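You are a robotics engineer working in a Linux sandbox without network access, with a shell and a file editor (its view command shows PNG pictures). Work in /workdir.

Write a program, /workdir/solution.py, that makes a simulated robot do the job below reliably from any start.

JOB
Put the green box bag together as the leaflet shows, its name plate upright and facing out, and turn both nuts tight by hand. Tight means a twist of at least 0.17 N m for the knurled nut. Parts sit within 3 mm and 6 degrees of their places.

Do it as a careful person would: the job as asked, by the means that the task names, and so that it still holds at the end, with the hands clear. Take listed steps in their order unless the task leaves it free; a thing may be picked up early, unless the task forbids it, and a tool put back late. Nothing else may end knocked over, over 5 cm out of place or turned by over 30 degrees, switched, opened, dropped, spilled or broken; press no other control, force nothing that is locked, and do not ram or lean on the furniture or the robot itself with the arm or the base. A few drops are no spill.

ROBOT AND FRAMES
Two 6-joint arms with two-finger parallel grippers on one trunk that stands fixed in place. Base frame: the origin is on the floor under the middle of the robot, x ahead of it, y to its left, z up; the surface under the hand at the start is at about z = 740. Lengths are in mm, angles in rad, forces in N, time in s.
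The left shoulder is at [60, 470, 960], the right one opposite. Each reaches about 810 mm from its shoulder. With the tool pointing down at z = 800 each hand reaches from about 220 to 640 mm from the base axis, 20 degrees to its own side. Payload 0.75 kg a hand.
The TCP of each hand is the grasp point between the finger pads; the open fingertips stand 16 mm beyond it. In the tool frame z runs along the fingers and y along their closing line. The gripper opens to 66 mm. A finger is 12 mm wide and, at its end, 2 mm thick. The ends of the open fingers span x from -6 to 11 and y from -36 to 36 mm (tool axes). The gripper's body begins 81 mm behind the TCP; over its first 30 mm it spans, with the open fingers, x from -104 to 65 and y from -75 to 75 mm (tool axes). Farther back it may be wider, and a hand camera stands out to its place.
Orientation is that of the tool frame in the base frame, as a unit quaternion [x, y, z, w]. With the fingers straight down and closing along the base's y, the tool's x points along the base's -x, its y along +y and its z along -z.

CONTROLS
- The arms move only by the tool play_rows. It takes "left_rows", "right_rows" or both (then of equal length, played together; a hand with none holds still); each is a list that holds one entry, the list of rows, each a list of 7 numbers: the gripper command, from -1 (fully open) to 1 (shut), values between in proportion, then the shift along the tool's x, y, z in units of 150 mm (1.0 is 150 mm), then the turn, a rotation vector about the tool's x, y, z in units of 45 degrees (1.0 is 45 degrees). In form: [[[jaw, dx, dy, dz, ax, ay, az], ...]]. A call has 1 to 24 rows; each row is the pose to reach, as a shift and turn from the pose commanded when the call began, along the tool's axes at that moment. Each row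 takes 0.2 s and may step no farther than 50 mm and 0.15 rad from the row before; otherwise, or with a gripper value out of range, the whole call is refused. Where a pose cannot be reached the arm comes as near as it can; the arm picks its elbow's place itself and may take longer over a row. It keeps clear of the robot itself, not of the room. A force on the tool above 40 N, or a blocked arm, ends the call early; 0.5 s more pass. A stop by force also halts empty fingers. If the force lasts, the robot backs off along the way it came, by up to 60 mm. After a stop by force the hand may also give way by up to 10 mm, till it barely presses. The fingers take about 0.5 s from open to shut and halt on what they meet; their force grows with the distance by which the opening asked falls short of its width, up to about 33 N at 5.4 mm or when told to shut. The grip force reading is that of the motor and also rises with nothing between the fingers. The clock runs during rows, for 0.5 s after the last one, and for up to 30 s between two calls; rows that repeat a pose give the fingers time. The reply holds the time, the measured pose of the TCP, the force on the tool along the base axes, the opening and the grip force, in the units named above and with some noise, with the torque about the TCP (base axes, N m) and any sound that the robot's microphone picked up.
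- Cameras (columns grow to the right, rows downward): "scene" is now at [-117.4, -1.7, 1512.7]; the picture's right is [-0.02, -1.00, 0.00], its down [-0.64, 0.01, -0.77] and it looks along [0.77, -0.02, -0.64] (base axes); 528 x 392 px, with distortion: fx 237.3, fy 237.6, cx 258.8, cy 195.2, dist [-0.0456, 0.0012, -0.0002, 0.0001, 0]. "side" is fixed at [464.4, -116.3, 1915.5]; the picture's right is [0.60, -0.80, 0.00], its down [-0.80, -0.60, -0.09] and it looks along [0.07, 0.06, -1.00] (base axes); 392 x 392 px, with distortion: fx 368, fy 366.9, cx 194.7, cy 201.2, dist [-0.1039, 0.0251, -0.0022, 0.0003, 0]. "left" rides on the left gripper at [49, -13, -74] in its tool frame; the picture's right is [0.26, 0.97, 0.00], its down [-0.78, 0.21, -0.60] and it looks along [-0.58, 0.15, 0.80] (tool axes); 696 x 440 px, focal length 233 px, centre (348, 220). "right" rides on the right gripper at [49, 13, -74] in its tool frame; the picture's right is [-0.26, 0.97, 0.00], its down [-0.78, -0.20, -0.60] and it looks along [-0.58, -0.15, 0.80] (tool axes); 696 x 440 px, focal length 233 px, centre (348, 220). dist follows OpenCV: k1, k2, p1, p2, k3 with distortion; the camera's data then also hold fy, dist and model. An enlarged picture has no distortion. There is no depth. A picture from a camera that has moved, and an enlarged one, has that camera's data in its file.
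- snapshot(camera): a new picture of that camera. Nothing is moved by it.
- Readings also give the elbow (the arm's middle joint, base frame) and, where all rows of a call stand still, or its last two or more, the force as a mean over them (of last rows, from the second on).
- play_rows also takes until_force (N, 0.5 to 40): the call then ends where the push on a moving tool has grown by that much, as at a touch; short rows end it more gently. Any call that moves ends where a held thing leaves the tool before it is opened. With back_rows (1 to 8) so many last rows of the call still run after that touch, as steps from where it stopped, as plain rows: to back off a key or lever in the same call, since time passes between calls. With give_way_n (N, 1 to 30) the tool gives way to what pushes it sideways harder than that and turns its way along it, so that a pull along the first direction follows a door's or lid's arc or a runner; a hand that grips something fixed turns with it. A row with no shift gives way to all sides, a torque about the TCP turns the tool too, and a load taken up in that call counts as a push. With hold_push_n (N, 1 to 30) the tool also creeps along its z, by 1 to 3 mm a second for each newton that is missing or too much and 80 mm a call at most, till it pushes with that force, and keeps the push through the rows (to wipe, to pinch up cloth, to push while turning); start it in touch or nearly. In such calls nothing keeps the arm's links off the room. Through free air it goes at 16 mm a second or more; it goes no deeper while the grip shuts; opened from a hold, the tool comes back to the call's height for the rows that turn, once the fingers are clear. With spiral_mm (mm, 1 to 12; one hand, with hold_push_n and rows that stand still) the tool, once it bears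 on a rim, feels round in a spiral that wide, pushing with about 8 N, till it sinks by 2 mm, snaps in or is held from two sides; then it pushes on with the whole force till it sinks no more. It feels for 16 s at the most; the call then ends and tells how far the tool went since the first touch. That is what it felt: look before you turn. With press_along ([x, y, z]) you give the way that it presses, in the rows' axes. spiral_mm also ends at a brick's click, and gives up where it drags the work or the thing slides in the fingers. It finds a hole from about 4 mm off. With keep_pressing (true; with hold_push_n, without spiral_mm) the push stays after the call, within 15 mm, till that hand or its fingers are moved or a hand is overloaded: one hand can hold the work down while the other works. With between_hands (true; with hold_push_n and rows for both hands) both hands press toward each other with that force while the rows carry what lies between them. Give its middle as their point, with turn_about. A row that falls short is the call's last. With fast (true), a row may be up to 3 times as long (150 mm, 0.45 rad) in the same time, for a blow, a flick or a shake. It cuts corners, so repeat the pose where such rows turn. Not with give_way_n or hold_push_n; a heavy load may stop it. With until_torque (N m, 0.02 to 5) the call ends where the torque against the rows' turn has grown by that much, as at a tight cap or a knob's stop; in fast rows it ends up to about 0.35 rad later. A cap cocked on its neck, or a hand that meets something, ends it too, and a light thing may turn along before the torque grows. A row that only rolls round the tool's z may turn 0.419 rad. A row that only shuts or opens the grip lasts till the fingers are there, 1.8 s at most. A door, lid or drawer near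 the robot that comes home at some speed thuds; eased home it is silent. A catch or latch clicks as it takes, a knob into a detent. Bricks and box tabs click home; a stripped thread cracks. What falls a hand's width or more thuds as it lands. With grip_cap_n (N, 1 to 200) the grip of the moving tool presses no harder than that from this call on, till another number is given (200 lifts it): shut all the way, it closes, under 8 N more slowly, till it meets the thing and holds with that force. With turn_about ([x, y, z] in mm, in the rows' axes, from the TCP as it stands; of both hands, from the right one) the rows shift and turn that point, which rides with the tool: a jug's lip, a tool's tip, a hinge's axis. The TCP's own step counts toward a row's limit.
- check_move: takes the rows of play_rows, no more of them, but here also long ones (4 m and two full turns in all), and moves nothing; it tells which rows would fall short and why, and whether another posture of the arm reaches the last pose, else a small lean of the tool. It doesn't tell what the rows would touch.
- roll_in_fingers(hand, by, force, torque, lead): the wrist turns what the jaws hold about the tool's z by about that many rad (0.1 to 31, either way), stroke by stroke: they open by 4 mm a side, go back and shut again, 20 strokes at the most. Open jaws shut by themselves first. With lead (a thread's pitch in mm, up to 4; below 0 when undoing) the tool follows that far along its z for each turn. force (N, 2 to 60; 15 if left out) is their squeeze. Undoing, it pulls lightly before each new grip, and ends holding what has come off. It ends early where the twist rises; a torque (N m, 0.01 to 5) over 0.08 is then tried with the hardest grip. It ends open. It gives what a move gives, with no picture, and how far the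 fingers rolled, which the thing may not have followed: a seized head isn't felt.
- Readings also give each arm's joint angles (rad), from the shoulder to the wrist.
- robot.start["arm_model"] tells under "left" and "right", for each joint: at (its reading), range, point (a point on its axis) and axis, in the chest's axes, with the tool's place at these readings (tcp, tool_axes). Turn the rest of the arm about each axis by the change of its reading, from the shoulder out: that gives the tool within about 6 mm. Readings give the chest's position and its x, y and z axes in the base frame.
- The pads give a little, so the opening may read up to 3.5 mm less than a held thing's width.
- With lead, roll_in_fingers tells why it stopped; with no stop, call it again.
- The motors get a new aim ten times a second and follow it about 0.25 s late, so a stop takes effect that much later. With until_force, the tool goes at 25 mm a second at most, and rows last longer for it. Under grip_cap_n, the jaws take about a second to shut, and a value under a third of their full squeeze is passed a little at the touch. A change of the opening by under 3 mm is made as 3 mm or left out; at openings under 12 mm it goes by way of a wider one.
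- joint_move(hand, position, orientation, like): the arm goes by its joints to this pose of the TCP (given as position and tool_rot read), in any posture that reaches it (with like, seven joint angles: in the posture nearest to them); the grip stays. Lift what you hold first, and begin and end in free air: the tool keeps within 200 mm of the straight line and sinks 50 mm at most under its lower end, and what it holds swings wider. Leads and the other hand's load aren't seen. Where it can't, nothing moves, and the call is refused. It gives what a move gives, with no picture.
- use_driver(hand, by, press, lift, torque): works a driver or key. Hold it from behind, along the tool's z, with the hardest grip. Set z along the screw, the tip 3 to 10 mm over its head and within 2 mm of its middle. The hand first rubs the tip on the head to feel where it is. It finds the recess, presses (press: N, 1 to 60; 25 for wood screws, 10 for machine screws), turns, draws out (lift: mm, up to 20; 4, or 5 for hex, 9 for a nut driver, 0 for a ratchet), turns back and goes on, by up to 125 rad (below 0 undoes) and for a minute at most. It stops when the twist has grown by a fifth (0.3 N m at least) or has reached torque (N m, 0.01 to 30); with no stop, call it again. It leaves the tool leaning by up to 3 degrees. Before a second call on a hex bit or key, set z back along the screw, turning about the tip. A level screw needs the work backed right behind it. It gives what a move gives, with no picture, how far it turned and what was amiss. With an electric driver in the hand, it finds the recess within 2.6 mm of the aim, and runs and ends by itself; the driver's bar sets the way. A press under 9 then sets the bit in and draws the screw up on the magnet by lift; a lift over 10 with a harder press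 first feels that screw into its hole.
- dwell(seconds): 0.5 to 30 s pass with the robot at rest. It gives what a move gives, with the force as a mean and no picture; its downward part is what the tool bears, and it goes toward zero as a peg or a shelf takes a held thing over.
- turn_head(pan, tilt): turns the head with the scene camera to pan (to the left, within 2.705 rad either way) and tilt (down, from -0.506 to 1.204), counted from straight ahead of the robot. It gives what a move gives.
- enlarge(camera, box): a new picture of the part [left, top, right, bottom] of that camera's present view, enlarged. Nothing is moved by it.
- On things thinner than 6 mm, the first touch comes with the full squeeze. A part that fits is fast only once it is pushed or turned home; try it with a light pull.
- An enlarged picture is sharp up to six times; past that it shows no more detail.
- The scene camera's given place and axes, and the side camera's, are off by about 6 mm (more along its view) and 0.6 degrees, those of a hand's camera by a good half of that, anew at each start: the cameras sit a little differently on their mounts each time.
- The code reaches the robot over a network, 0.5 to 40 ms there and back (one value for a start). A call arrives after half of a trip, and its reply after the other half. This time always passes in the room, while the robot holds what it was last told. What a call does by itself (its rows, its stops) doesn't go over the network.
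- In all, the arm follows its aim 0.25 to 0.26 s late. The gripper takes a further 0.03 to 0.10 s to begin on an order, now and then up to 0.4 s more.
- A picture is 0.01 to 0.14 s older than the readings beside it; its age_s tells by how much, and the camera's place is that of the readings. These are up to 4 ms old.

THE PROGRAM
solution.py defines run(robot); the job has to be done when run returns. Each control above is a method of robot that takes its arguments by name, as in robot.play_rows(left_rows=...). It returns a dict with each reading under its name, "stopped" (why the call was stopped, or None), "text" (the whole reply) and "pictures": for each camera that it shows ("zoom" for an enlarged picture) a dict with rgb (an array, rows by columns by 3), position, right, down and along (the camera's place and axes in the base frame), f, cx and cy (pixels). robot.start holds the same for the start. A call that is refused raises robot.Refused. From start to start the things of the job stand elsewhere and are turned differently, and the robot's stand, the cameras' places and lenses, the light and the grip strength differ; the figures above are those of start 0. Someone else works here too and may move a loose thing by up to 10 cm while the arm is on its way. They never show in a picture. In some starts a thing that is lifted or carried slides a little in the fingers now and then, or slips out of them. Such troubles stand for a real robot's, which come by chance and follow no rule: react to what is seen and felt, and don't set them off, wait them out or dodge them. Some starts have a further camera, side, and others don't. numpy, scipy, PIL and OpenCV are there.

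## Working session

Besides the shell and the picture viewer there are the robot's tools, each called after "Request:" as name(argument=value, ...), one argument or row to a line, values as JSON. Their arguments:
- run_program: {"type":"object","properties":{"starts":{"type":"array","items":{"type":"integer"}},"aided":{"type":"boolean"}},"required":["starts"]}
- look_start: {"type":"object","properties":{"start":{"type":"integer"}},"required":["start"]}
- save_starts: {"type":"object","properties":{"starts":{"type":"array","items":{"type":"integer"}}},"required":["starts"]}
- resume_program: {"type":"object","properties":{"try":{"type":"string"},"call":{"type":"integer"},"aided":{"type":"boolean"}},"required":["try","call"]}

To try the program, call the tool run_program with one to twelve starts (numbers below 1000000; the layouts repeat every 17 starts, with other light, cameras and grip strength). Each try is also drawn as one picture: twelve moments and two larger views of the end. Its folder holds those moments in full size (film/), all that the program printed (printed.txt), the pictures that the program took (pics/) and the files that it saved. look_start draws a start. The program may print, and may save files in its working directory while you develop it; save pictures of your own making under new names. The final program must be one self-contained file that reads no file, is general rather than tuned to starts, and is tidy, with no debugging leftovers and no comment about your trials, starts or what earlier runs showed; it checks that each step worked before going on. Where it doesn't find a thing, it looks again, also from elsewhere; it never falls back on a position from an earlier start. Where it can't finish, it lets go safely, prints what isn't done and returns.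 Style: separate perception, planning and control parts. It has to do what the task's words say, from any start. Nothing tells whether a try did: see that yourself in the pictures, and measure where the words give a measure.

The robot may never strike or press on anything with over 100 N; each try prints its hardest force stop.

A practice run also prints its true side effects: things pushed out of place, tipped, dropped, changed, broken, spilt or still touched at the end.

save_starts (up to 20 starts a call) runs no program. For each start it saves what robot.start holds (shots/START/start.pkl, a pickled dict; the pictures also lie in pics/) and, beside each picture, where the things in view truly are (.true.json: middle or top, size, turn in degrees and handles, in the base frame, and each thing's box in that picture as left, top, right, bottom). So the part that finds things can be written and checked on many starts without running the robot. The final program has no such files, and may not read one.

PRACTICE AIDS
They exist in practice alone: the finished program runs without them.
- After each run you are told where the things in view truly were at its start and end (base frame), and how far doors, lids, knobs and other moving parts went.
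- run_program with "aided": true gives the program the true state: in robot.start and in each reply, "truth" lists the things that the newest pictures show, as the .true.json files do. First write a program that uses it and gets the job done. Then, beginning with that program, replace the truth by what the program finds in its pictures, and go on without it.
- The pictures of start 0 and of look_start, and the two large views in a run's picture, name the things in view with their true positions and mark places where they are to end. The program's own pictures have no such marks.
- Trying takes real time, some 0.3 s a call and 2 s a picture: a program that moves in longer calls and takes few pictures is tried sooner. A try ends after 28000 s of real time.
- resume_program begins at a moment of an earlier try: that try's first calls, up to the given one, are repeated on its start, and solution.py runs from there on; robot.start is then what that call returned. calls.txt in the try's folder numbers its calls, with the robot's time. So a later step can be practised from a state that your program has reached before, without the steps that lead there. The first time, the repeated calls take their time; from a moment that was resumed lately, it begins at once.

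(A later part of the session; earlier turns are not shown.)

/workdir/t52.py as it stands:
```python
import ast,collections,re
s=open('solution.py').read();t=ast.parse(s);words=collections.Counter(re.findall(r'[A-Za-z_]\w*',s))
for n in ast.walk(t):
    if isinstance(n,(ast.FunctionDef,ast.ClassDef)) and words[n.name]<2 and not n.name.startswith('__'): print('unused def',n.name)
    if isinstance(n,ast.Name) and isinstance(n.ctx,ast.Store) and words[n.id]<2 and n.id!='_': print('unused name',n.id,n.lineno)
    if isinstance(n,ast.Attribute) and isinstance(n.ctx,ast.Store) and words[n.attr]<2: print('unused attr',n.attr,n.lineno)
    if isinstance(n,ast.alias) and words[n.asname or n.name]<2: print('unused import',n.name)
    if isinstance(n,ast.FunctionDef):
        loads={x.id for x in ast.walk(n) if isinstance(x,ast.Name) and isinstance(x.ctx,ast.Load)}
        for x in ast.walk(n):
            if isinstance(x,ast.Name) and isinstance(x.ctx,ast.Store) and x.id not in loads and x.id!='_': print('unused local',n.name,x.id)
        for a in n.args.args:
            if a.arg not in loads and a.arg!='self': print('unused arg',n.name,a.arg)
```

```bash
cd /workdir && cat mk.sh && ./mk.sh m && wc -l solution.py && python3 t52.py; awk 'length>120' solution.py | head; ls old; ls runs | tail -20
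```

```text
#!/bin/bash
# mk.sh LASTLETTER extra files...
u=$1; shift
fs=$(for f in src/*.py; do b=$(basename $f); [[ "${b:0:1}" < "$u" || "${b:0:1}" == "$u" ]] && echo $f; done)
cat $fs "$@" > solution.py; python3 -m py_compile solution.py
3230 solution.py
d_fit.py
f_arm.py
solution_final_a.py
solution_final_b.py
solution_final_c.py
solution_final_d.py
src0
src_021
src_029
src_031
src_041
src_051
src_053
src_056
src_058
058_start527
059_start600
059_start601
059_start602
059_start603
059_start604
059_start605
059_start606
059_start607
059_start608
059_start609
059_start610
059_start611
060_start611
061_start611
061_start612
061_start613
061_start614
061_start615
061_start616
```

```bash
cd /workdir; wc -l src/*
```

```text
   120 src/a_geometry.py
   178 src/b_shapes.py
   265 src/c_parts.py
   105 src/d_robot.py
   151 src/e_edges.py
   268 src/f_world.py
   362 src/g_search.py
   240 src/h_eyes.py
   149 src/i_planning.py
   372 src/j_plans.py
   240 src/k_control.py
   434 src/l_hands.py
   346 src/m_job.py
  3230 total
```

```bash
cd /workdir && cp solution.py old/solution_final_e.py && cp -r src old/src_061 && cat src/l_hands.py
```

```text
# =============================================================================
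# Control: what a hand does with a part
# =============================================================================

HOME = {hand: backward(hand, pose((200, 620 * side, 1050), pointing_down(0.3 * side))) for hand, side in SIDE.items()}
GENTLE_GRIP, TURNING_GRIP, FULL_GRIP = 9, 15, 200


class Hand:
    def __init__(self, link, world, eyes, name):
        self.link, self.world, self.eyes, self.name = link, world, eyes, name
        self.arm, self.part, self.grip = Arm(link, world, name), None, None

    def at_home(self):
        return np.abs(self.world.joints[self.name] - HOME[self.name]).max() < 0.1

    def park(self):
        if not self.at_home():
            self.arm.travel(self.world.tool_at(self.name, HOME[self.name]))
            self.arm.jump(HOME[self.name])

    def tool_for(self, place):
        """The tool's pose that has the held part at a place."""
        return place @ self.world.relative(self.part, self.name)

    def underside(self):
        """The held part's lower corners, in the tool frame."""
        shape = kind_of(self.part).shape
        return apply(self.world.relative(self.name, self.part), box(*zip(shape.low[:2], shape.high[:2]), (0,)))

    def slip(self):
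        """How far (mm, rad) the held part is from where the grip has it."""
        step = step_between(self.grip.tool @ pose(PAD), self.world.relative(self.part, self.name) @ pose(PAD))
        return norm(step[:3]), norm(step[3:])

    def present_grip(self):
        return self.grip.slid_to(self.world.relative(self.part, self.name))

    def see(self, name, also=()):
        if name not in self.eyes.look(self.name, [name], also=also):
            raise Setback(f"the {self.name} hand doesn't see the {name}")

    def holds(self, grip):
        return max(grip.width - 4.5 - 10 * grip.pinch.soft, 1) < self.arm.gap < grip.width + 2.5

    def is_empty(self):
        return self.arm.gap <= 1

    def check_hold(self):
        if self.is_empty():
            raise Setback(f"the {self.part} has slipped out of the {self.name} hand")
        if self.slip()[1] > 20 * DEG:
            raise Setback(f"the {self.part} isn't held the way that was planned")

    def _check_load(self):
        """Tells whether the held part's pose can be trusted. The bag is too big for the holding hand to see."""
        trusted = self.is_empty() or self.part == "bag" or bool(self.eyes.look(self.name, [self.part]))
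        self.check_hold()
        return trusted

    def _lift(self):
        """How high a part is lifted before it goes anywhere; the bag droops in the fingers."""
        return LIFT + (22 if self.part == "bag" else 4)

    def _note_hold(self, part, grip):
        """The pads have centred the part and squared it up."""
        frame = self.world.relative(self.name, part) @ grip.pinch.frame
        across = frame[:3, 1] * np.sign(frame[1, 1])
        squared = pose(frame[:3, 3] * [1, 0, 1], turn(np.cross(across, Y)) @ frame[:3, :3])
        self.part, self.grip = part, grip
        self.world.put(part, squared @ inverse(grip.pinch.frame), np.full(6, 1e-3), self.name)
        self.world.shake(part, np.array([1.2, 0.4, 1.0, 0.015, 0.025, 0.015]), self.arm.tool @ pose(PAD))
        if part == "lining":
            self.world.shapes[part] = squashed_lining(grip.pinch, self.arm.gap)

    def _watch(self, part, planned):
        """Makes sure that a part is still about where it was planned for."""
        if not self.eyes.look(self.name, [part]):
            self.world.miss(part)
            raise Setback(f"the {self.name} hand doesn't see the {part}")
        step = step_between(planned, self.world.place(part))
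        if norm(step[:3]) > 12 or norm(step[3:]) > 20 * DEG:
            raise Setback(f"the {part} isn't where it was")

    def _reach_round(self, part, grip):
        """Brings the open fingers round a part by sight; returns the tool's pose there."""
        world, arm, planned = self.world, self.arm, self.world.place(part)

        def tool(back=0.0):
            return backed(gripping_pose(kind_of(part).shape, world.place(part), grip), back)

        stand_off, along = tool(grip.depth + STAND_OFF), tool()[:3, 2]
        arm.open_to(WIDEST if Surroundings(world, self.name).finger_room(stand_off, WIDEST) > 6 else grip.opening)
        arm.travel(stand_off)
        self._watch(part, planned)
        arm.open_to(grip.opening)
        for _ in range(3):
            arm.settle(tool(grip.depth + 4), FINGER_TIP[:4], along, 0.8)
            self._watch(part, planned)
            miss = arm.miss(tool(grip.depth + 4), FINGER_TIP[:4], along)[0]
            if miss < 1.2:
                break
        if miss > 3:
            raise Setback(f"the {self.name} hand doesn't get to the {part}")
        arm.sink(tool())
        return tool()

    def take(self, part, grip):
        tool = self._reach_round(part, grip)
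        self.arm.shut(GENTLE_GRIP if grip.pinch.soft else FULL_GRIP)
        if not self.holds(grip):
            self.arm.open_to(grip.opening)
            self.withdraw(part)
            self.world.lose(part)
            raise Setback(f"the {self.name} hand gets no proper hold of the {part}")
        self._note_hold(part, grip)
        self.arm.line(raised(tool, self._lift()), pace=6)
        self._check_load()

    def release(self, opening):
        self.arm.open_to(opening)
        self.world.shapes[self.part], self.part = kind_of(self.part).shape, None

    def withdraw(self, part):
        """Rises until the fingers are clear of a part; a finger that is under it is drawn out first."""
        shape = kind_of(part).shape
        if abs(self.arm.tool[2, 1]) > 0.25:
            depth = depth_in(shape, self.world.relative(part, self.name), self.arm.gap)
            self.arm.line(backed(self.arm.tool, depth + 15))
        top = apply(self.world.place(part), shape.hull)[:, 2].max()
        tips = apply(self.arm.tool, fingertips(self.arm.gap))[:, 2].min()
        self.arm.line(raised(self.arm.tool, max(top - tips, 0) + 20))
        self.arm.open_to(WIDEST)

    def set_down(self, goal):
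        """Lowers the held part onto the table, by feel alone if it isn't seen in the fingers. Unless it stands upright
        there, it has to be looked for anew."""
        world, part = self.world, self.part
        self.arm.travel(self.tool_for(raised(goal, self._lift())))
        if self._check_load():
            with suppress(Bump):
                self.arm.settle(self.tool_for(raised(goal, self._lift() - 25)), self.underside(), -UP, 2.0, tries=4)
        self.arm.lower(self.tool_for(raised(goal, -1.5)))
        place = world.place(part)
        self.release(self.grip.parting)
        if is_upright(goal):
            place = pose((*place[:2, 3], TABLE), rot_z(yaw_of(place)))
        world.put(part, place, spread(2.5, 0.1, 0.1, 1.5))
        self.withdraw(part)
        if not is_upright(goal) or not self.eyes.look(self.name, [part]):
            world.lose(part)

    def _point_at(self, tool):
        """Brings the shut fingertips to just above a pose."""
        self.arm.shut(GENTLE_GRIP)
        self.arm.travel(raised(tool, 45))
        self.arm.settle(raised(tool, 25), FINGER_TIP[:4], -UP, 1.0, tries=5)
        self.arm.sink(raised(tool, 5))

    def press_on(self, part, force):
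        """Presses on a part's top, and stays there."""
        touch = pressing_pose(self.world, self.name, part, apply(self.world.place(part), fit_of(part).top))
        if not touch.hand:
            raise Setback(f"the {self.name} hand has no room to press on the {part}")
        self._point_at(touch.goal)
        if not self.arm.press(force, touch.goal[2, 3]):
            raise Setback(f"the {self.name} hand doesn't meet the {part}")

    def push(self, part, tool, way):
        """Pushes or draws a part over the table with shut fingertips. Where it ends has to be looked for."""
        self._point_at(tool)
        self.arm.rise(-5, 3)
        self.arm.move_by(way, 5)
        self.arm.move_by(45 * UP - 8 * unit(way), 8)
        self.world.lose(part)
        self.arm.open_to(WIDEST)
        self.park()

    def steady_bag(self, nut):
        """Takes hold of the bag by its handle, on the side that is far from a nut."""
        cost, tool = steadying_pose(self.world, self.name, nut)
        if cost == np.inf:
            raise Setback(f"the {self.name} hand has no room to hold the bag")
        aim = inverse(self.world.place("handle")) @ tool
        self.arm.open_to(WIDEST)
        self.arm.travel(raised(tool, 50))
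        self.see("handle", also=["bag"])
        self.arm.settle(raised(self.world.place("handle") @ aim, 12), FINGER_TIP[:4], -UP, 1.0, tries=5)
        self.arm.sink(self.world.place("handle") @ aim)
        self.arm.shut(GENTLE_GRIP)
        if not 8 < self.arm.gap < 17:
            raise Setback(f"the {self.name} hand has no proper hold of the handle")

    def back_off(self):
        """After a setback: gets clear of things. A part that has left the fingers counts as lost."""
        if self.part:
            self.arm.let_fingers_settle()
            if not self.is_empty():
                return self.arm.get_clear()
            self.world.lose(self.part)
            self.release(8.0)
        elif self.arm.opening == 0 and not self.is_empty():
            self.arm.open_to(self.arm.gap + 12)
        self.park()
        self.arm.open_to(WIDEST)


# =============================================================================
# Control: putting a part in
# =============================================================================

class Insertion:
    """Brings the part that a hand holds to its seat."""

    def __init__(self, hand, turned):
        self.hand, self.arm, self.world, self.eyes = hand, hand.arm, hand.world, hand.eyes
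        self.part, self.fit, self.turned = hand.part, fit_of(hand.part), turned

    def tool(self, height):
        return self.hand.tool_for(raised(seat_of(self.world, self.part), height) @ self.turned)

    def height(self):
        """How far the held part is above its seat."""
        return apply(inverse(seat_of(self.world, self.part)) @ self.arm.tool, self.hand.underside())[:, 2].mean()

    def _look(self):
        """Measures the held part and what it goes into; returns what was seen."""
        shape = kind_of(self.part).shape
        mouth = apply(raised(seat_of(self.world, self.part), self.fit.entry),
                      box(*zip(shape.low[:2] - 15, shape.high[:2] + 15), (0,)))
        points = np.vstack([self.eyes.outline([self.part]), mouth])
        names = list(dict.fromkeys(["bag", *self.fit.hosts, self.part]))
        return self.eyes.look("scene", names, points) | self.eyes.look(self.hand.name, names, points)

    def sight(self):
        self.hand.check_hold()
        seen = self._look()
        self.hand.check_hold()
        if "bag" not in seen:
            self.world.miss("bag")
        if not {self.part, "bag"} <= seen:
            raise Setback(f"the {self.part} and the bag are not both in sight")

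    def line_up(self, stages):
        """Brings the held part to the first of some tool poses by sight, coming in toward the second."""
        for _ in range(4):
            start, end = stages()[:2]
            along = unit(step_between(start, end)[:3])
            self.arm.settle(start, self.hand.underside(), along, 0.6)
            self.sight()
            across, short = self.arm.miss(stages()[0], self.hand.underside(), along)
            if across < 0.9 and short < 1.6:
                break
        if across > 3:
            raise Setback(f"the {self.part} can't be lined up with its place")

    def after_touch(self):
        self.world.shake("bag", spread(0.8, 0, 0, 0.3))
        self.world.shake(self.part, np.array([0.3, 0.1, 0.3, 0.005, 0.015, 0.005]), self.arm.tool @ pose(PAD))

    def _stages(self, corner):
        seat = seat_of(self.world, self.part)
        return [self.hand.tool_for(seat @ stage) for stage in lead_in(self.part, self.turned, corner)]

    def _steadiness(self, corner):
        """A stroke is steadiest when the shoulder keeps sinking and the elbow is well bent."""
        first, last = (self.world.joints_for(self.hand.name, tool) for tool in self._stages(corner)[:2])
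        return (np.clip((last[1] - first[1]) / 0.01, -1, 0.5) + 2 * min(first[2], 1.0)
                + 20 * min(room_in_joints(first), room_in_joints(last), 0.05))

    def _sinks_to(self, tool, pace, slack):
        self.arm.line(tool, pace=pace)
        corners = self.hand.underside()
        return (apply(self.arm.tool, corners) - apply(tool, corners))[:, 2].mean() < slack

    def _engage(self):
        """Brings the part a little way in; tells whether it went."""
        corner = max(box(BOTH, BOTH, (0,))[:, :2], key=self._steadiness)
        self.line_up(lambda: self._stages(corner))
        went = all(self._sinks_to(tool, 1.5, 4.0) for tool in self._stages(corner)[1:])
        self.after_touch()
        if went:
            self.sight()
        return went and self.height() < lead_in(self.part, self.turned, corner)[-1][2, 3] + 4.5

    def _slide_home(self):
        """Takes the part down as far as the fingers have room; tells whether it went."""
        last = Planner(self.world, self.part).release_height(self.hand.name, self.tool(0), self.hand.grip.parting)
        last = self.fit.entry / 3 if last is None else last
        heights = np.arange(last, max(self.fit.entry - 25, last + 1), 22)[::-1]
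        return all(self._sinks_to(self.tool(height), 5, 6.0) for height in heights)

    def run(self):
        hand = self.hand
        self.arm.travel(self.tool(self.fit.entry + 20))
        for _ in range(4):
            self.sight()
            if self._engage() and self._slide_home():
                hand.release(hand.grip.parting)
                self.world.put(self.part, SEATS[self.part], spread(0.7, 1.5, 0.7, 0.5), "bag")
                return hand.withdraw(self.part)
            self.after_touch()
            self.arm.line(self.tool(self.fit.entry + 15))
        raise Setback(f"the {self.part} doesn't go in")


# =============================================================================
# Control: the nuts
# =============================================================================

STROKE, NUT_OPENING = 5.6, 37.0
STROKE_SINKS = THREAD_PITCH * STROKE / (2 * np.pi)
SNUG, ENOUGH_TWIST, TIGHT = 0.08, 0.22, 0.34  # N m as read, of which about 0.03 is the wrist's own friction


def wound_back(world, hand, tool):
    """The turn about the upright that puts the wrist, with the tool pointing down, at the start of a stroke."""
    return pose(axes=rot_z(STROKE / 2 - SIDE[hand] * world.joints_for(hand, tool)[5]))


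class ThreadStart(Insertion):
    """Sets the nut that a hand holds on its stud, and gives it its first turn. A light grip softens the jolt that the
    bag gets as the thread catches."""

    def _takes(self):
        self.arm.shut(GENTLE_GRIP)
        self.line_up(lambda: [self.tool(self.fit.entry + 3), self.tool(0)])
        self.arm.line(self.tool(self.fit.entry - 4), pace=1.5)
        turned = self.height() < self.fit.entry - 0.3 and self.arm.roll(STROKE, STROKE_SINKS, until_torque=SNUG)
        self.after_touch()
        self.hand.check_hold()
        return turned and {self.part, "bag"} <= self._look() and self.height() < self.fit.entry - 1.3

    def run(self):
        self.turned = self.turned @ wound_back(self.world, self.hand.name, self.tool(0))
        self.arm.travel(self.tool(self.fit.entry + 20))
        for _ in range(3):
            self.sight()
            if self._takes():
                height = self.height()
                self.arm.rise(3)
                self.hand.release(NUT_OPENING)
                return self.world.put(self.part, raised(SEATS[self.part], height), spread(0.3, 1, 0.3, 0.1), "bag")
            self.arm.shut(FULL_GRIP)
            self.arm.roll(self.arm.rolled_to(-STROKE / 2), -STROKE_SINKS)
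            self.arm.line(self.tool(self.fit.entry + 15))
        raise Setback(f"the thread doesn't take the {self.part}")


class NutTurning:
    """Turns a nut that is on its stud."""

    def __init__(self, hand, nut):
        self.hand, self.nut, self.arm, self.world = hand, nut, hand.arm, hand.world
        self.light, self.firm = (Grip(kind_of(nut).shape, kind_of(nut).pinches[0], 0.0, False, on_axis)
                                 for on_axis in (True, False))

    def _tool(self, grip):
        place = self.world.place(self.nut)
        return place @ wound_back(self.world, self.hand.name, place @ grip.tool) @ grip.tool

    def _look(self):
        """Brass hardly shows on brass; the nut's place also follows from the parts round it."""
        self.world.shake("bag", spread(1.5, 0, 0, 0.7))
        near = [self.nut.replace("nut", "washer"), "handle", "rim"]
        if not self.hand.eyes.look(self.hand.name, [self.nut], also=near):
            self.hand.see("bag")

    def _get_round(self, grip):
        """Brings the open fingers down round the nut."""
        self.arm.open_to(NUT_OPENING)
        self.arm.settle(raised(self._tool(grip), 22), FINGER_TIP[:4], -UP, 1.0)
        self.arm.sink(self._tool(grip))

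    def come(self):
        if self.hand.at_home():
            self.arm.travel(raised(self._tool(self.firm), 45))
            self._look()
            self._get_round(self.firm)

    def _take_anew(self, grip, force, aside, deeper):
        """Opens, winds the wrist back, and takes the nut by its knurl, within so much aside and so much deeper."""
        self.arm.open_to(NUT_OPENING)
        self.arm.roll(self.arm.rolled_to(-STROKE / 2), step=0.41)
        for attempt in range(4):
            self._look()
            x, y, z = (inverse(self.arm.tool) @ self._tool(grip))[:3, 3]
            if abs(x) < aside + 0.5 * attempt and abs(y) < 3.5 and -deeper < z < 2.5:
                self.arm.shut(force)
                break
            self._get_round(grip)
        if not self.hand.holds(grip):
            self.world.miss(self.nut)
            raise Setback(f"the {self.hand.name} hand gets no proper hold of the {self.nut}")

    def _let_go(self):
        self.arm.open_to(NUT_OPENING)
        self.hand.withdraw(self.nut)

    def run_down(self):
        """Turns the nut lightly, stroke by stroke, until it bears on its washer."""
        self.come()
        for _ in range(12):
            self._take_anew(self.light, TURNING_GRIP, 3.0, 5.5)
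            free = self.arm.roll(STROKE, STROKE_SINKS, until_torque=SNUG)
            self.world.local[self.nut] = raised(self.world.local[self.nut], -STROKE_SINKS * (1 if free else 0.5))
            self.world.shake(self.nut, spread(0, 0.4, 0, 0))
            if not free and self.world.local[self.nut][2, 3] < SEATS[self.nut][2, 3] + 2.8:
                return self._let_go()
        raise Setback(f"the {self.nut} doesn't run down")

    def _turn_firmly(self):
        """Turns on in small steps until the nut is tight or the fingers slip; returns the twists on the way."""
        self._take_anew(self.firm, FULL_GRIP, 1.3, 3.8)
        twists, turned = [0.0], 0.0
        while turned < 1.2 and twists[-1] < TIGHT and (max(twists) < ENOUGH_TWIST or twists[-1] > max(twists) - 0.1):
            step = 0.035 if twists[-1] > 0.13 else 0.07
            self.arm.roll(step)
            twists, turned = twists + [self.arm.twist], turned + step
        self.arm.unwind()
        return np.array(twists)

    def tighten(self):
        """The twist may rise and fall before the nut is home, so only a high one is believed at once. A grip that is
        too weak for that has to give enough twist several times over."""
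        stalls = 0
        for _ in range(14):
            twists = self._turn_firmly()
            stalls = stalls + 1 if (twists[1:] + twists[:-1]).max() / 2 >= ENOUGH_TWIST else 0
            if twists[-1] >= TIGHT or stalls == 4:
                return self._let_go()
        raise Setback(f"the {self.nut} doesn't get tight")
```

```bash
cd /workdir && cat src/h_eyes.py
```

```text
# =============================================================================
# Perception: taking pictures and keeping the world up to date
# =============================================================================

# How a thing may have moved unseen: a swing round the closing line of the fingers, and a doubt.
SLIDES = [(0.0, spread(3, 0, 0, 2)), (0.0, spread(18, 0, 0, 10))]
SLIPS = [(0.0, np.array([1.5, 0.3, 1.5, 0.02, 0.04, 0.02]))] + [
    (swing * DEG, np.array([5, 0.5, 5, 0.03, 0.15, 0.03])) for swing in (0, 22, -22, 44, -44, 66, -66, 88, -88)]


class Eyes:
    def __init__(self, link, world, pictures):
        self.link, self.world = link, world
        self.whole = {camera: Picture(camera, pictures[camera]) for camera in ("scene", *HANDS)}
        self.unread = {"plate"}

    def picture(self, camera, points=None, margin=8.0):
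        """A new picture, enlarged as far as the points and a margin (mm) round them allow."""
        whole = self.whole[camera]
        eye = self.world.place(whole.camera)
        low, size = np.zeros(2), whole.size
        if points is not None:
            depth = apply(inverse(eye), points)[:, 2]
            pixels = whole.pixels(eye, points)
            seen = (depth > 20) & whole.holds(pixels, -60)
            if seen.any():
                border = (margin * whole.f / depth[seen])[:, None]
                corners = np.clip([(pixels[seen] - border).min(0), (pixels[seen] + border).max(0)], 0, whole.size)
                size = whole.size * np.clip(((corners[1] - corners[0]) / whole.size).max(), 1 / 6, 1)
                low = np.clip(corners.mean(0) - size / 2, 0, whole.size - size)
        if size[0] > 0.9 * whole.size[0]:
            data = self.link.call("snapshot", camera=camera)["pictures"][camera]
        else:
            data = self.link.call("enlarge", camera=camera, box=np.r_[low, low + size].tolist())["pictures"]["zoom"]
        return Picture(camera, data, self.world.readings())

    def table_pictures(self):
        return [self.picture("scene", np.vstack([box((215, 790), ys, (TABLE,)), box((760,), ys, (TABLE + 90,))]), 0)
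                for ys in ((-20, 520), (-520, 20))]

    def outline(self, names):
        return np.vstack([apply(place, shape.cloud) for shape, place in self.world.bodies(names)])

    # --- things whose place is known ------------------------------------------------------------------------

    def _track(self, picture, name):
        """Measures a thing. If it doesn't fit well where it was, it may have slid: on the table, or in the fingers.
        A fit that leaves most of the thing hidden proves nothing."""
        world, parent = self.world, self.world.parent[name]
        if parent in HANDS:
            slides, about = SLIPS, world.place(parent) @ pose(PAD)
        else:
            slides, about = () if parent == "bag" else SLIDES, pose(world.place(name)[:3, 3])
        spins = kind_of(name).is_round and abs(world.place(name)[:3, 2] @ about[:3, 2]) > 0.9
        proves_swing = 0.87 if name in NUTS else 0.72  # a nut is nearly a ball
        start = world.snapshot()
        share = world.measure(picture, name)
        if share is None:
            return False
        best, explained = (share, world.snapshot()), share * world.edges(picture, name).extent
        for swing, slide in slides:
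            if best[0] > (0.68 if swing else 0.8):
                break
            world.restore(start)
            world.local[name] = pose(PAD, rot_y(swing)) @ pose(-PAD) @ world.local[name]
            world.shake(parent if parent in STOCK else name, slide * [1, 1, 1, 1, 1, not spins], about)
            wider = world.measure(picture, name) or 0.0
            least = max(best[0] + 0.08, proves_swing if swing else 0.72 if best[0] >= ENOUGH_EDGES else 0.63)
            if wider > least and wider * world.edges(picture, name).extent > 0.65 * explained:
                best = wider, world.snapshot()
        world.restore(best[1])
        return best[0] >= ENOUGH_EDGES

    def _read(self, picture, name):
        """Tells which way round a part is from what its face shows, unless that is settled."""
        if name in self.unread:
            flip, settled = READERS[name](picture, self.world, name)
            if flip is not None:
                self.world.flip(name, flip)
            if settled:
                self.unread.remove(name)

    def _read_anew(self, name, pictures):
        if name in READERS:
            self.unread.add(name)
        for picture in pictures[::-1]:
            with self.world.as_in(picture):
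                self._read(picture, name)

    def look(self, camera, names, points=None, also=()):
        """Measures the things, and in passing some more, in one picture; returns those that were seen."""
        doubt = max(np.sqrt(np.trace(self.world.doubt(camera + " camera", name)[:3, :3])) for name in names)
        picture = self.picture(camera, self.outline(names) if points is None else points, 6 + 3 * doubt)
        seen = {name for name in names if self._track(picture, name)}
        for name in seen:
            self._read(picture, name)
        return seen | {name for name in also if (self.world.measure(picture, name) or 0) >= ENOUGH_EDGES}

    def height_in_bag(self, name, picture):
        """How far above its seat a picture shows a part; None if it doesn't show it there."""
        world = self.world
        with world.as_in(picture):
            self._track(picture, "bag")
            saved = world.snapshot()
            for up, tilt in ((1.5, 0.7), (9, 2)):
                world.put(name, SEATS[name], spread(0.7, up, tilt, 0.5), "bag")
                share, height = world.measure(picture, name) or 0.0, world.local[name][2, 3] - SEATS[name][2, 3]
                if share > 0.65 and -3 < height < fit_of(name).entry:
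                    self._read_anew(name, [picture])
                    return height
        world.restore(saved)
        return None

    # --- things that stand somewhere on the table -----------------------------------------------------------

    def _confirm(self, camera, name, place):
        """Takes a closer picture of a guess, and keeps it if the edges bear it out."""
        world, saved = self.world, self.world.snapshot()
        world.put(name, place, spread(4, 0.1, 0.1, 0.1 if kind_of(name).is_round else 3))
        telling = list(world.load_of(name)) if name in STOCK else []
        if self.look(camera, [*telling, name]) & set(telling or [name]):
            return True
        world.restore(saved)
        return False

    def _search_leaflet(self, pictures):
        """The leaflet is told by the colours of its drawings, so the big things of these colours have to be known."""
        world = self.world
        if all(world.knows(name) for name in ("bag", "rim", "handle")):
            overview, facing = Overview(pictures, world, world.things()), np.arange(-120, -59, 2) * DEG
            for score, place in overview.matches([(world.shapes["leaflet"], np.eye(4))], facing, most=1):
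                if score > 0.45:
                    world.put("leaflet", place, spread(4, 0.1, 0.1, 2))

    def _search(self, camera, pictures):
        """Searches some pictures of the table for all that isn't known and should be standing upright. Washers and
        nuts come last, with the leaflet blanked out: its drawings could pass for them."""
        world = self.world
        for name in sorted(THINGS, key=lambda one: kind_of(one).is_round):
            if world.knows(name) or world.in_bag(name) or name in world.upset:
                continue
            if name != "leaflet":
                blanked = [thing for thing in world.things() if thing != "leaflet" or kind_of(name).is_round]
                overview = Overview(pictures, world, blanked)
                any(self._confirm(camera, name, place) for place in guesses(overview, name, world.load_of(name)))
            elif camera == "scene":
                self._search_leaflet(pictures)

    def _gone(self, pictures, name):
        """The bag is checked by its edges, the mirror (which has no colour of its own) only from close by."""
        if name == "bag":
            return not self.look("scene", [name])
        others = [thing for thing in self.world.things() if thing not in (name, *self.world.load_of(name))]
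        return name != "mirror" and Overview(pictures, self.world, others).score(self.world.bodies([name])) < 0.22

    def review_table(self):
        """Looks over the table with the scene camera, and searches for what has moved or is missing."""
        world, pictures = self.world, self.table_pictures()
        gone = [name for name in world.things() if world.parent[name] in (None, *STOCK) and self._gone(pictures, name)]
        for name in {world.parent[name] or name for name in gone}:
            world.forget(name)
        self._search("scene", pictures)

    def look_about(self, hand):
        """Measures all that a hand's camera shows, which also teaches the arm's errors, and searches for the rest."""
        picture = self.picture(hand)
        for name in [hand, *self.world.things()]:
            if name not in (*STOCK, "leaflet"):
                self.world.measure(picture, name)
        self._search(hand, [picture])
        return picture

    # --- things that may lie anyhow -------------------------------------------------------------------------

    def _pose_search(self, name, pictures):
        views = []
        for picture in pictures:
            with self.world.as_in(picture):
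                views.append(Evidence(picture, self.world))
        return PoseSearch(name, views, apply(self.world.last_place[name], kind_of(name).shape.middle))

    def likely_spots(self, name, pictures):
        """Where the middle of a lost part may be, the likeliest first."""
        search = self._pose_search(name, pictures)
        places = search.best(3, by_middle=True)
        scores = search.score(places, 1.2)
        return search.middles(places[scores > max(0.4 * scores.max(), 0.05)])

    def _fit_guess(self, name, pictures):
        """Fits a part to some pictures; returns the mean share of its edges that are there, and what else speaks
        for the fit: that it explains many edges, and that it cuts into nothing."""
        world, shares, extent, signs = self.world, [], 1.0, 0.0
        for picture in pictures[::-1]:
            with world.as_in(picture):
                share = world.measure(picture, name)
                if share is not None:
                    shares, extent = shares + [share], extent + share * world.edges(picture, name).extent
                signs += 0.15 * hole_shows(picture, world, name) if name in NUTS else 0.0
        others = self.outline([thing for thing in world.things() if thing != name] or [name])
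        overlap = -kind_of(name).shape.distance(apply(inverse(world.place(name)), others), -2.0) - 2
        return np.mean(shares or [0.0]), signs + 0.15 * np.log(extent) - 0.05 * overlap

    def identify(self, name, pictures, least):
        """Makes out how a lost part lies from some close pictures; keeps the best fit if it is at least so good."""
        world, search = self.world, self._pose_search(name, pictures)
        start = world.snapshot()
        best = -np.inf, 0.0, start
        for place, doubt, favour in search.guesses():
            world.restore(start)
            world.put(name, place, np.full(6, 1e-3))
            world.shake(name, doubt, pose(search.middles(place)))
            fit, signs = self._fit_guess(name, pictures)
            merit = fit + signs + favour + 0.2 * search.score(world.place(name)) / len(pictures) + 0.02 * place[2, 2]
            best = max(best, (merit, fit, world.snapshot()), key=lambda one: one[0])
        world.restore(best[2] if best[1] >= least else start)
        if world.knows(name):
            world.upset.discard(name)
            self._choose_flip(name, pictures)
            self._bed(name)
        return world.knows(name)

    def _bed(self, name):
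        """A part that is found nearly flat on the table lies right on it."""
        place, shape = self.world.place(name), kind_of(name).shape
        faces = np.vstack([place[:3, :3].T, -place[:3, :3].T])
        top = faces[faces[:, 2].argmax()]
        flat = on_table(shape, nudged(place, np.r_[0, 0, 0, np.cross(top, UP)]))
        if top[2] > np.cos(3.5 * DEG) and abs(apply(flat, shape.middle)[2] - apply(place, shape.middle)[2]) < 3:
            self.world.know(name, flat, spread(50, 0.3, 0.5, 50))

    def _choose_flip(self, name, pictures):
        """A flat part likely lies the way round that is nearest to how it was; its face may tell better."""
        world, kind = self.world, kind_of(name)
        if kind.is_flat:
            changes = inverse(world.last_place[name]) @ world.place(name) @ kind.flips
            likeness = np.trace(changes[:, :3, :3], axis1=1, axis2=2) + 2 * changes[:, 2, 2]
            world.flip(name, kind.flips[np.argmax(likeness - norm(changes[:, :3, 3]) / 60)])
        self._read_anew(name, pictures)
```

```bash
cd /workdir && grep -n "lining" runs/061_start611/log.txt | head -70 | cut -c1-210; grep -n "def squashed_lining" -A22 src/*.py; grep -n "def lining_shape" -A22 src/*.py
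```

```text
12:   m10 c10 scene f1684 lining 0.95 -8.1 -3.1 -2.7 0.1 -0.3 -1.5
20:   m17 c16 left f233 lining 0.81 -2.1 -0.3 1.5 -0.2 1.0 0.2
30:   m27 c19 left f233 lining 0.88 0.0 1.3 -0.8 0.1 0.0 -0.1
38:   m35 c21 left f233 lining 0.91 -0.4 0.2 -0.5 0.0 -0.0 -0.0
47:   m44 c26 right f233 lining 0.87 1.3 -1.2 0.2 -0.1 -0.1 0.3
52:   m49 c28 right f233 lining 0.83 0.1 -0.5 -0.6 0.1 -0.0 0.0
60:   m57 c30 right f233 lining 0.89 -0.4 0.3 -0.3 0.1 0.1 -0.1
87:   m75 c72 left f334 lining 0.93 3.1 -2.0 -0.8 -0.0 0.0 -0.1
89:   m76 c82 left f357 lining 0.94 0.5 0.0 0.1 0.1 0.0 -0.1
90:   m77 c86 left f315 lining 0.72 0.0 -1.1 -3.5 -0.2 0.4 0.1
91:   m78 c86 left f315 lining 0.76 -3.7 0.1 -3.4 0.7 0.7 -0.0
92:   m79 c86 left f315 lining 0.80 -7.9 2.4 -2.9 2.1 0.9 -0.1
93: take c68-86 1s lining left lean 10 gap 50.0 off [ 4.75  1.06  3.84 -0.19  0.09 -0.09]
98:   m83 c88 scene f1721 lining 0.86 -2.6 -1.5 1.6 -0.7 0.0 -0.1
99:   m84 c89 left f335 lining 0.71 0.0 -0.1 -0.1 0.0 -0.0 0.0
100:   m85 c89 left f335 lining 0.80 -3.1 5.0 0.7 3.3 -0.0 0.1
101:   m86 c89 left f335 lining 0.86 -10.0 0.7 -0.2 0.6 0.3 0.1
106:   m90 c93 scene f1721 lining 0.66 1.2 1.5 -1.1 0.4 0.5 -0.3
107:   m91 c93 scene f1721 lining 0.87 1.7 -5.0 0.3 -3.4 0.7 -0.2
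108:   m92 c94 left f329 lining 0.72 0.3 -0.1 -0.8 0.0 -0.0 0.1
109:   m93 c94 left f329 lining 0.77 -2.6 4.4 -0.1 2.9 0.0 0.2
110:   m94 c94 left f329 lining 0.87 -9.5 1.1 -0.8 0.8 0.4 0.1
115:   m98 c103 scene f1719 lining 0.36 0.0 0.0 0.0 0.0 0.0 0.0
116:   m99 c103 scene f1719 lining 0.36 0.0 0.0 0.0 0.0 0.0 0.0
117:   m100 c103 scene f1719 lining 0.84 5.1 -1.6 0.9 -1.0 2.3 -0.0
118:   m101 c104 left f322 lining 0.73 0.4 0.0 -1.2 0.0 -0.0 0.0
119:   m102 c104 left f322 lining 0.79 -2.3 1.0 -1.3 0.6 0.0 0.1
120:   m103 c104 left f322 lining 0.89 -9.1 1.5 -1.1 0.9 0.4 0.0
125:   m107 c112 scene f1721 lining 0.38 0.0 0.0 0.0 0.0 0.0 0.0
126:   m108 c112 scene f1721 lining 0.83 7.0 -1.5 1.3 -0.9 0.6 -0.1
127:   m109 c113 left f316 lining 0.76 -0.7 0.0 -1.2 0.0 -0.1 0.1
128:   m110 c113 left f316 lining 0.79 -1.1 0.9 -1.4 0.6 -0.0 0.2
129:   m111 c113 left f316 lining 0.88 -7.9 1.6 -1.2 1.0 0.4 0.1
134:   m115 c122 scene f1719 lining 0.50 0.0 0.0 0.0 0.0 0.0 0.0
135:   m116 c122 scene f1719 lining 0.83 4.0 -2.0 1.2 -1.2 2.1 -0.0
136:   m117 c123 left f314 lining 0.78 -0.3 0.1 -1.4 0.0 -0.0 0.1
137:   m118 c123 left f314 lining 0.78 -0.6 4.7 -0.8 2.9 0.0 0.2
138:   m119 c123 left f314 lining 0.90 -7.3 2.2 -1.2 1.3 0.5 0.1
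139:Setback: the lining can't be lined up with its place
144:   m123 c128 scene f1721 lining 0.38 0.0 0.0 0.0 0.0 0.0 0.0
145:   m124 c128 scene f1721 lining 0.88 7.4 -1.7 1.7 -1.2 -0.4 -0.1
146:   m125 c129 left f309 lining 0.74 -0.1 0.1 -1.7 0.1 0.0 0.1
147:   m126 c129 left f309 lining 0.76 -0.0 2.7 -1.5 1.8 -0.1 0.2
148:   m127 c129 left f309 lining 0.88 -7.0 1.5 -1.6 1.0 0.4 0.1
153:   m131 c136 scene f1721 lining 0.48 0.0 0.0 0.0 0.0 0.0 0.0
154:   m132 c136 scene f1721 lining 0.83 4.2 -1.9 1.9 -1.2 1.2 -0.1
155:   m133 c137 left f309 lining 0.78 0.0 0.2 -1.8 0.1 -0.0 0.1
156:   m134 c137 left f309 lining 0.81 0.3 2.7 -1.7 1.6 -0.1 0.2
157:   m135 c137 left f309 lining 0.89 -6.1 2.2 -1.7 1.3 0.5 0.1
160:   m137 c140 scene f1718 lining 0.48 0.0 0.0 0.0 0.0 0.0 0.0
161:   m138 c140 scene f1718 lining 0.83 6.4 -2.2 1.7 -1.3 -0.6 -0.1
162:   m139 c141 left f306 lining 0.79 0.6 0.2 -1.6 0.1 -0.1 0.1
163:   m140 c141 left f306 lining 0.80 0.9 2.6 -1.5 1.6 -0.2 0.2
164:   m141 c141 left f306 lining 0.89 -5.6 2.0 -1.5 1.2 0.4 0.1
169:   m145 c152 scene f1721 lining 0.10 0.0 0.0 0.0 0.0 0.0 0.0
170:   m146 c152 scene f1721 lining 0.88 21.7 -1.2 3.3 -0.5 -10.9 0.0
171:   m147 c153 left f306 lining 0.78 0.6 0.3 -0.8 0.1 -0.1 0.1
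172:   m148 c153 left f306 lining 0.78 0.9 2.8 -0.5 1.7 -0.2 0.2
173:   m149 c153 left f306 lining 0.87 -5.8 2.3 -0.5 1.3 0.2 0.1
178:   m153 c160 scene f1721 lining 0.10 0.0 0.0 0.0 0.0 0.0 0.0
179:   m154 c160 scene f1721 lining 0.82 23.2 -2.4 2.1 -1.4 -11.1 -0.0
180:   m155 c161 left f328 lining 0.65 0.1 0.1 0.7 0.0 -0.2 0.1
181:   m156 c161 left f328 lining 0.73 -0.4 1.5 0.7 0.9 0.1 0.3
182:   m157 c161 left f328 lining 0.81 -6.9 0.9 0.7 0.6 0.3 0.3
183:Setback: the lining can't be lined up with its place
188:   m161 c166 scene f1721 lining 0.37 0.0 0.0 0.0 0.0 0.0 0.0
189:   m162 c166 scene f1721 lining 0.80 8.5 -0.8 -1.4 -0.5 -0.3 -0.3
190:   m163 c167 left f344 lining 0.80 -1.4 0.1 1.2 0.0 0.3 0.2
191:   m164 c167 left f344 lining 0.79 -1.2 4.7 2.1 3.0 0.3 0.3
192:   m165 c167 left f344 lining 0.82 -7.7 0.8 1.4 0.5 0.4 0.3
src/c_parts.py:54:def squashed_lining(pinch, gap):
src/c_parts.py-55-    """A grip squashes the lining along the fingers' closing line, even a grip on one of its walls."""
src/c_parts.py-56-    share = (gap + 1) / pinch.width if pinch.soft else 0.83
src/c_parts.py-57-    return lining_shape(1 - (1 - share) * np.abs(pinch.frame[:3, 1]), pinch.frame[:3, 3])
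src/c_parts.py-58-
src/c_parts.py-59-
src/c_parts.py-60-def divider_shape():
src/c_parts.py-61-    return Shape([("red", box((-27.1, 27.1), (-2.4, 2.4), (0, 90)))]
src/c_parts.py-62-                 + [("red", rib(k * 3, k * 6.2, (s * 2.4, s * 5.6), 0, 90, 1.1, 4.3)) for k in BOTH for s in BOTH])
src/c_parts.py-63-
src/c_parts.py-64-
src/c_parts.py-65-GLASS = np.array([26.2, 39.3])
src/c_parts.py-66-
src/c_parts.py-67-
src/c_parts.py-68-def mirror_shape():
src/c_parts.py-69-    glass = np.array([(x * GLASS[0], -2.45, 44 + z * GLASS[1]) for x, z in ((-1, -1), (1, -1), (1, 1), (-1, 1))])
src/c_parts.py-70-    return Shape([("steel", box((-30.9, 30.9), (-2.45, 2.45), (0, 88)))],
src/c_parts.py-71-                 [("glass", "steel", mirrored(glass, s, s), (0, -s, 0)) for s in BOTH])
src/c_parts.py-72-
src/c_parts.py-73-
src/c_parts.py-74-# The name on the plate's front, in cells 0.5 mm wide and 1 mm high.
src/c_parts.py-75-LETTERING = np.array([[" .+#".index(cell) for cell in row] for row in (
src/c_parts.py-76-    "                                                                            ",
src/c_parts.py:46:def lining_shape(scale=1.0, about=0.0):
src/c_parts.py-47-    pieces = walls("tan", box((-79.5, 79.5), (-30.5, 30.5), (0, 96)), 76.5, 27.5, 3)
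src/c_parts.py-48-    pieces += [("tan", rib(x + k * 2.9, x + k * 6, (s * 24.5, s * 27.5), 3, 94.6, 1.15, 4.7))
src/c_parts.py-49-               for x in (33.85, -33.85) for k in BOTH for s in BOTH]
src/c_parts.py-50-    return Shape([(material, about + (points - about) * scale) for material, points in pieces],
src/c_parts.py-51-                 trust=lambda p: (np.abs(about + (p - about) / scale) > (79, 30, 70)).any(1))
src/c_parts.py-52-
src/c_parts.py-53-
src/c_parts.py-54-def squashed_lining(pinch, gap):
src/c_parts.py-55-    """A grip squashes the lining along the fingers' closing line, even a grip on one of its walls."""
src/c_parts.py-56-    share = (gap + 1) / pinch.width if pinch.soft else 0.83
src/c_parts.py-57-    return lining_shape(1 - (1 - share) * np.abs(pinch.frame[:3, 1]), pinch.frame[:3, 3])
src/c_parts.py-58-
src/c_parts.py-59-
src/c_parts.py-60-def divider_shape():
src/c_parts.py-61-    return Shape([("red", box((-27.1, 27.1), (-2.4, 2.4), (0, 90)))]
src/c_parts.py-62-                 + [("red", rib(k * 3, k * 6.2, (s * 2.4, s * 5.6), 0, 90, 1.1, 4.3)) for k in BOTH for s in BOTH])
src/c_parts.py-63-
src/c_parts.py-64-
src/c_parts.py-65-GLASS = np.array([26.2, 39.3])
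src/c_parts.py-66-
src/c_parts.py-67-
src/c_parts.py-68-def mirror_shape():
```

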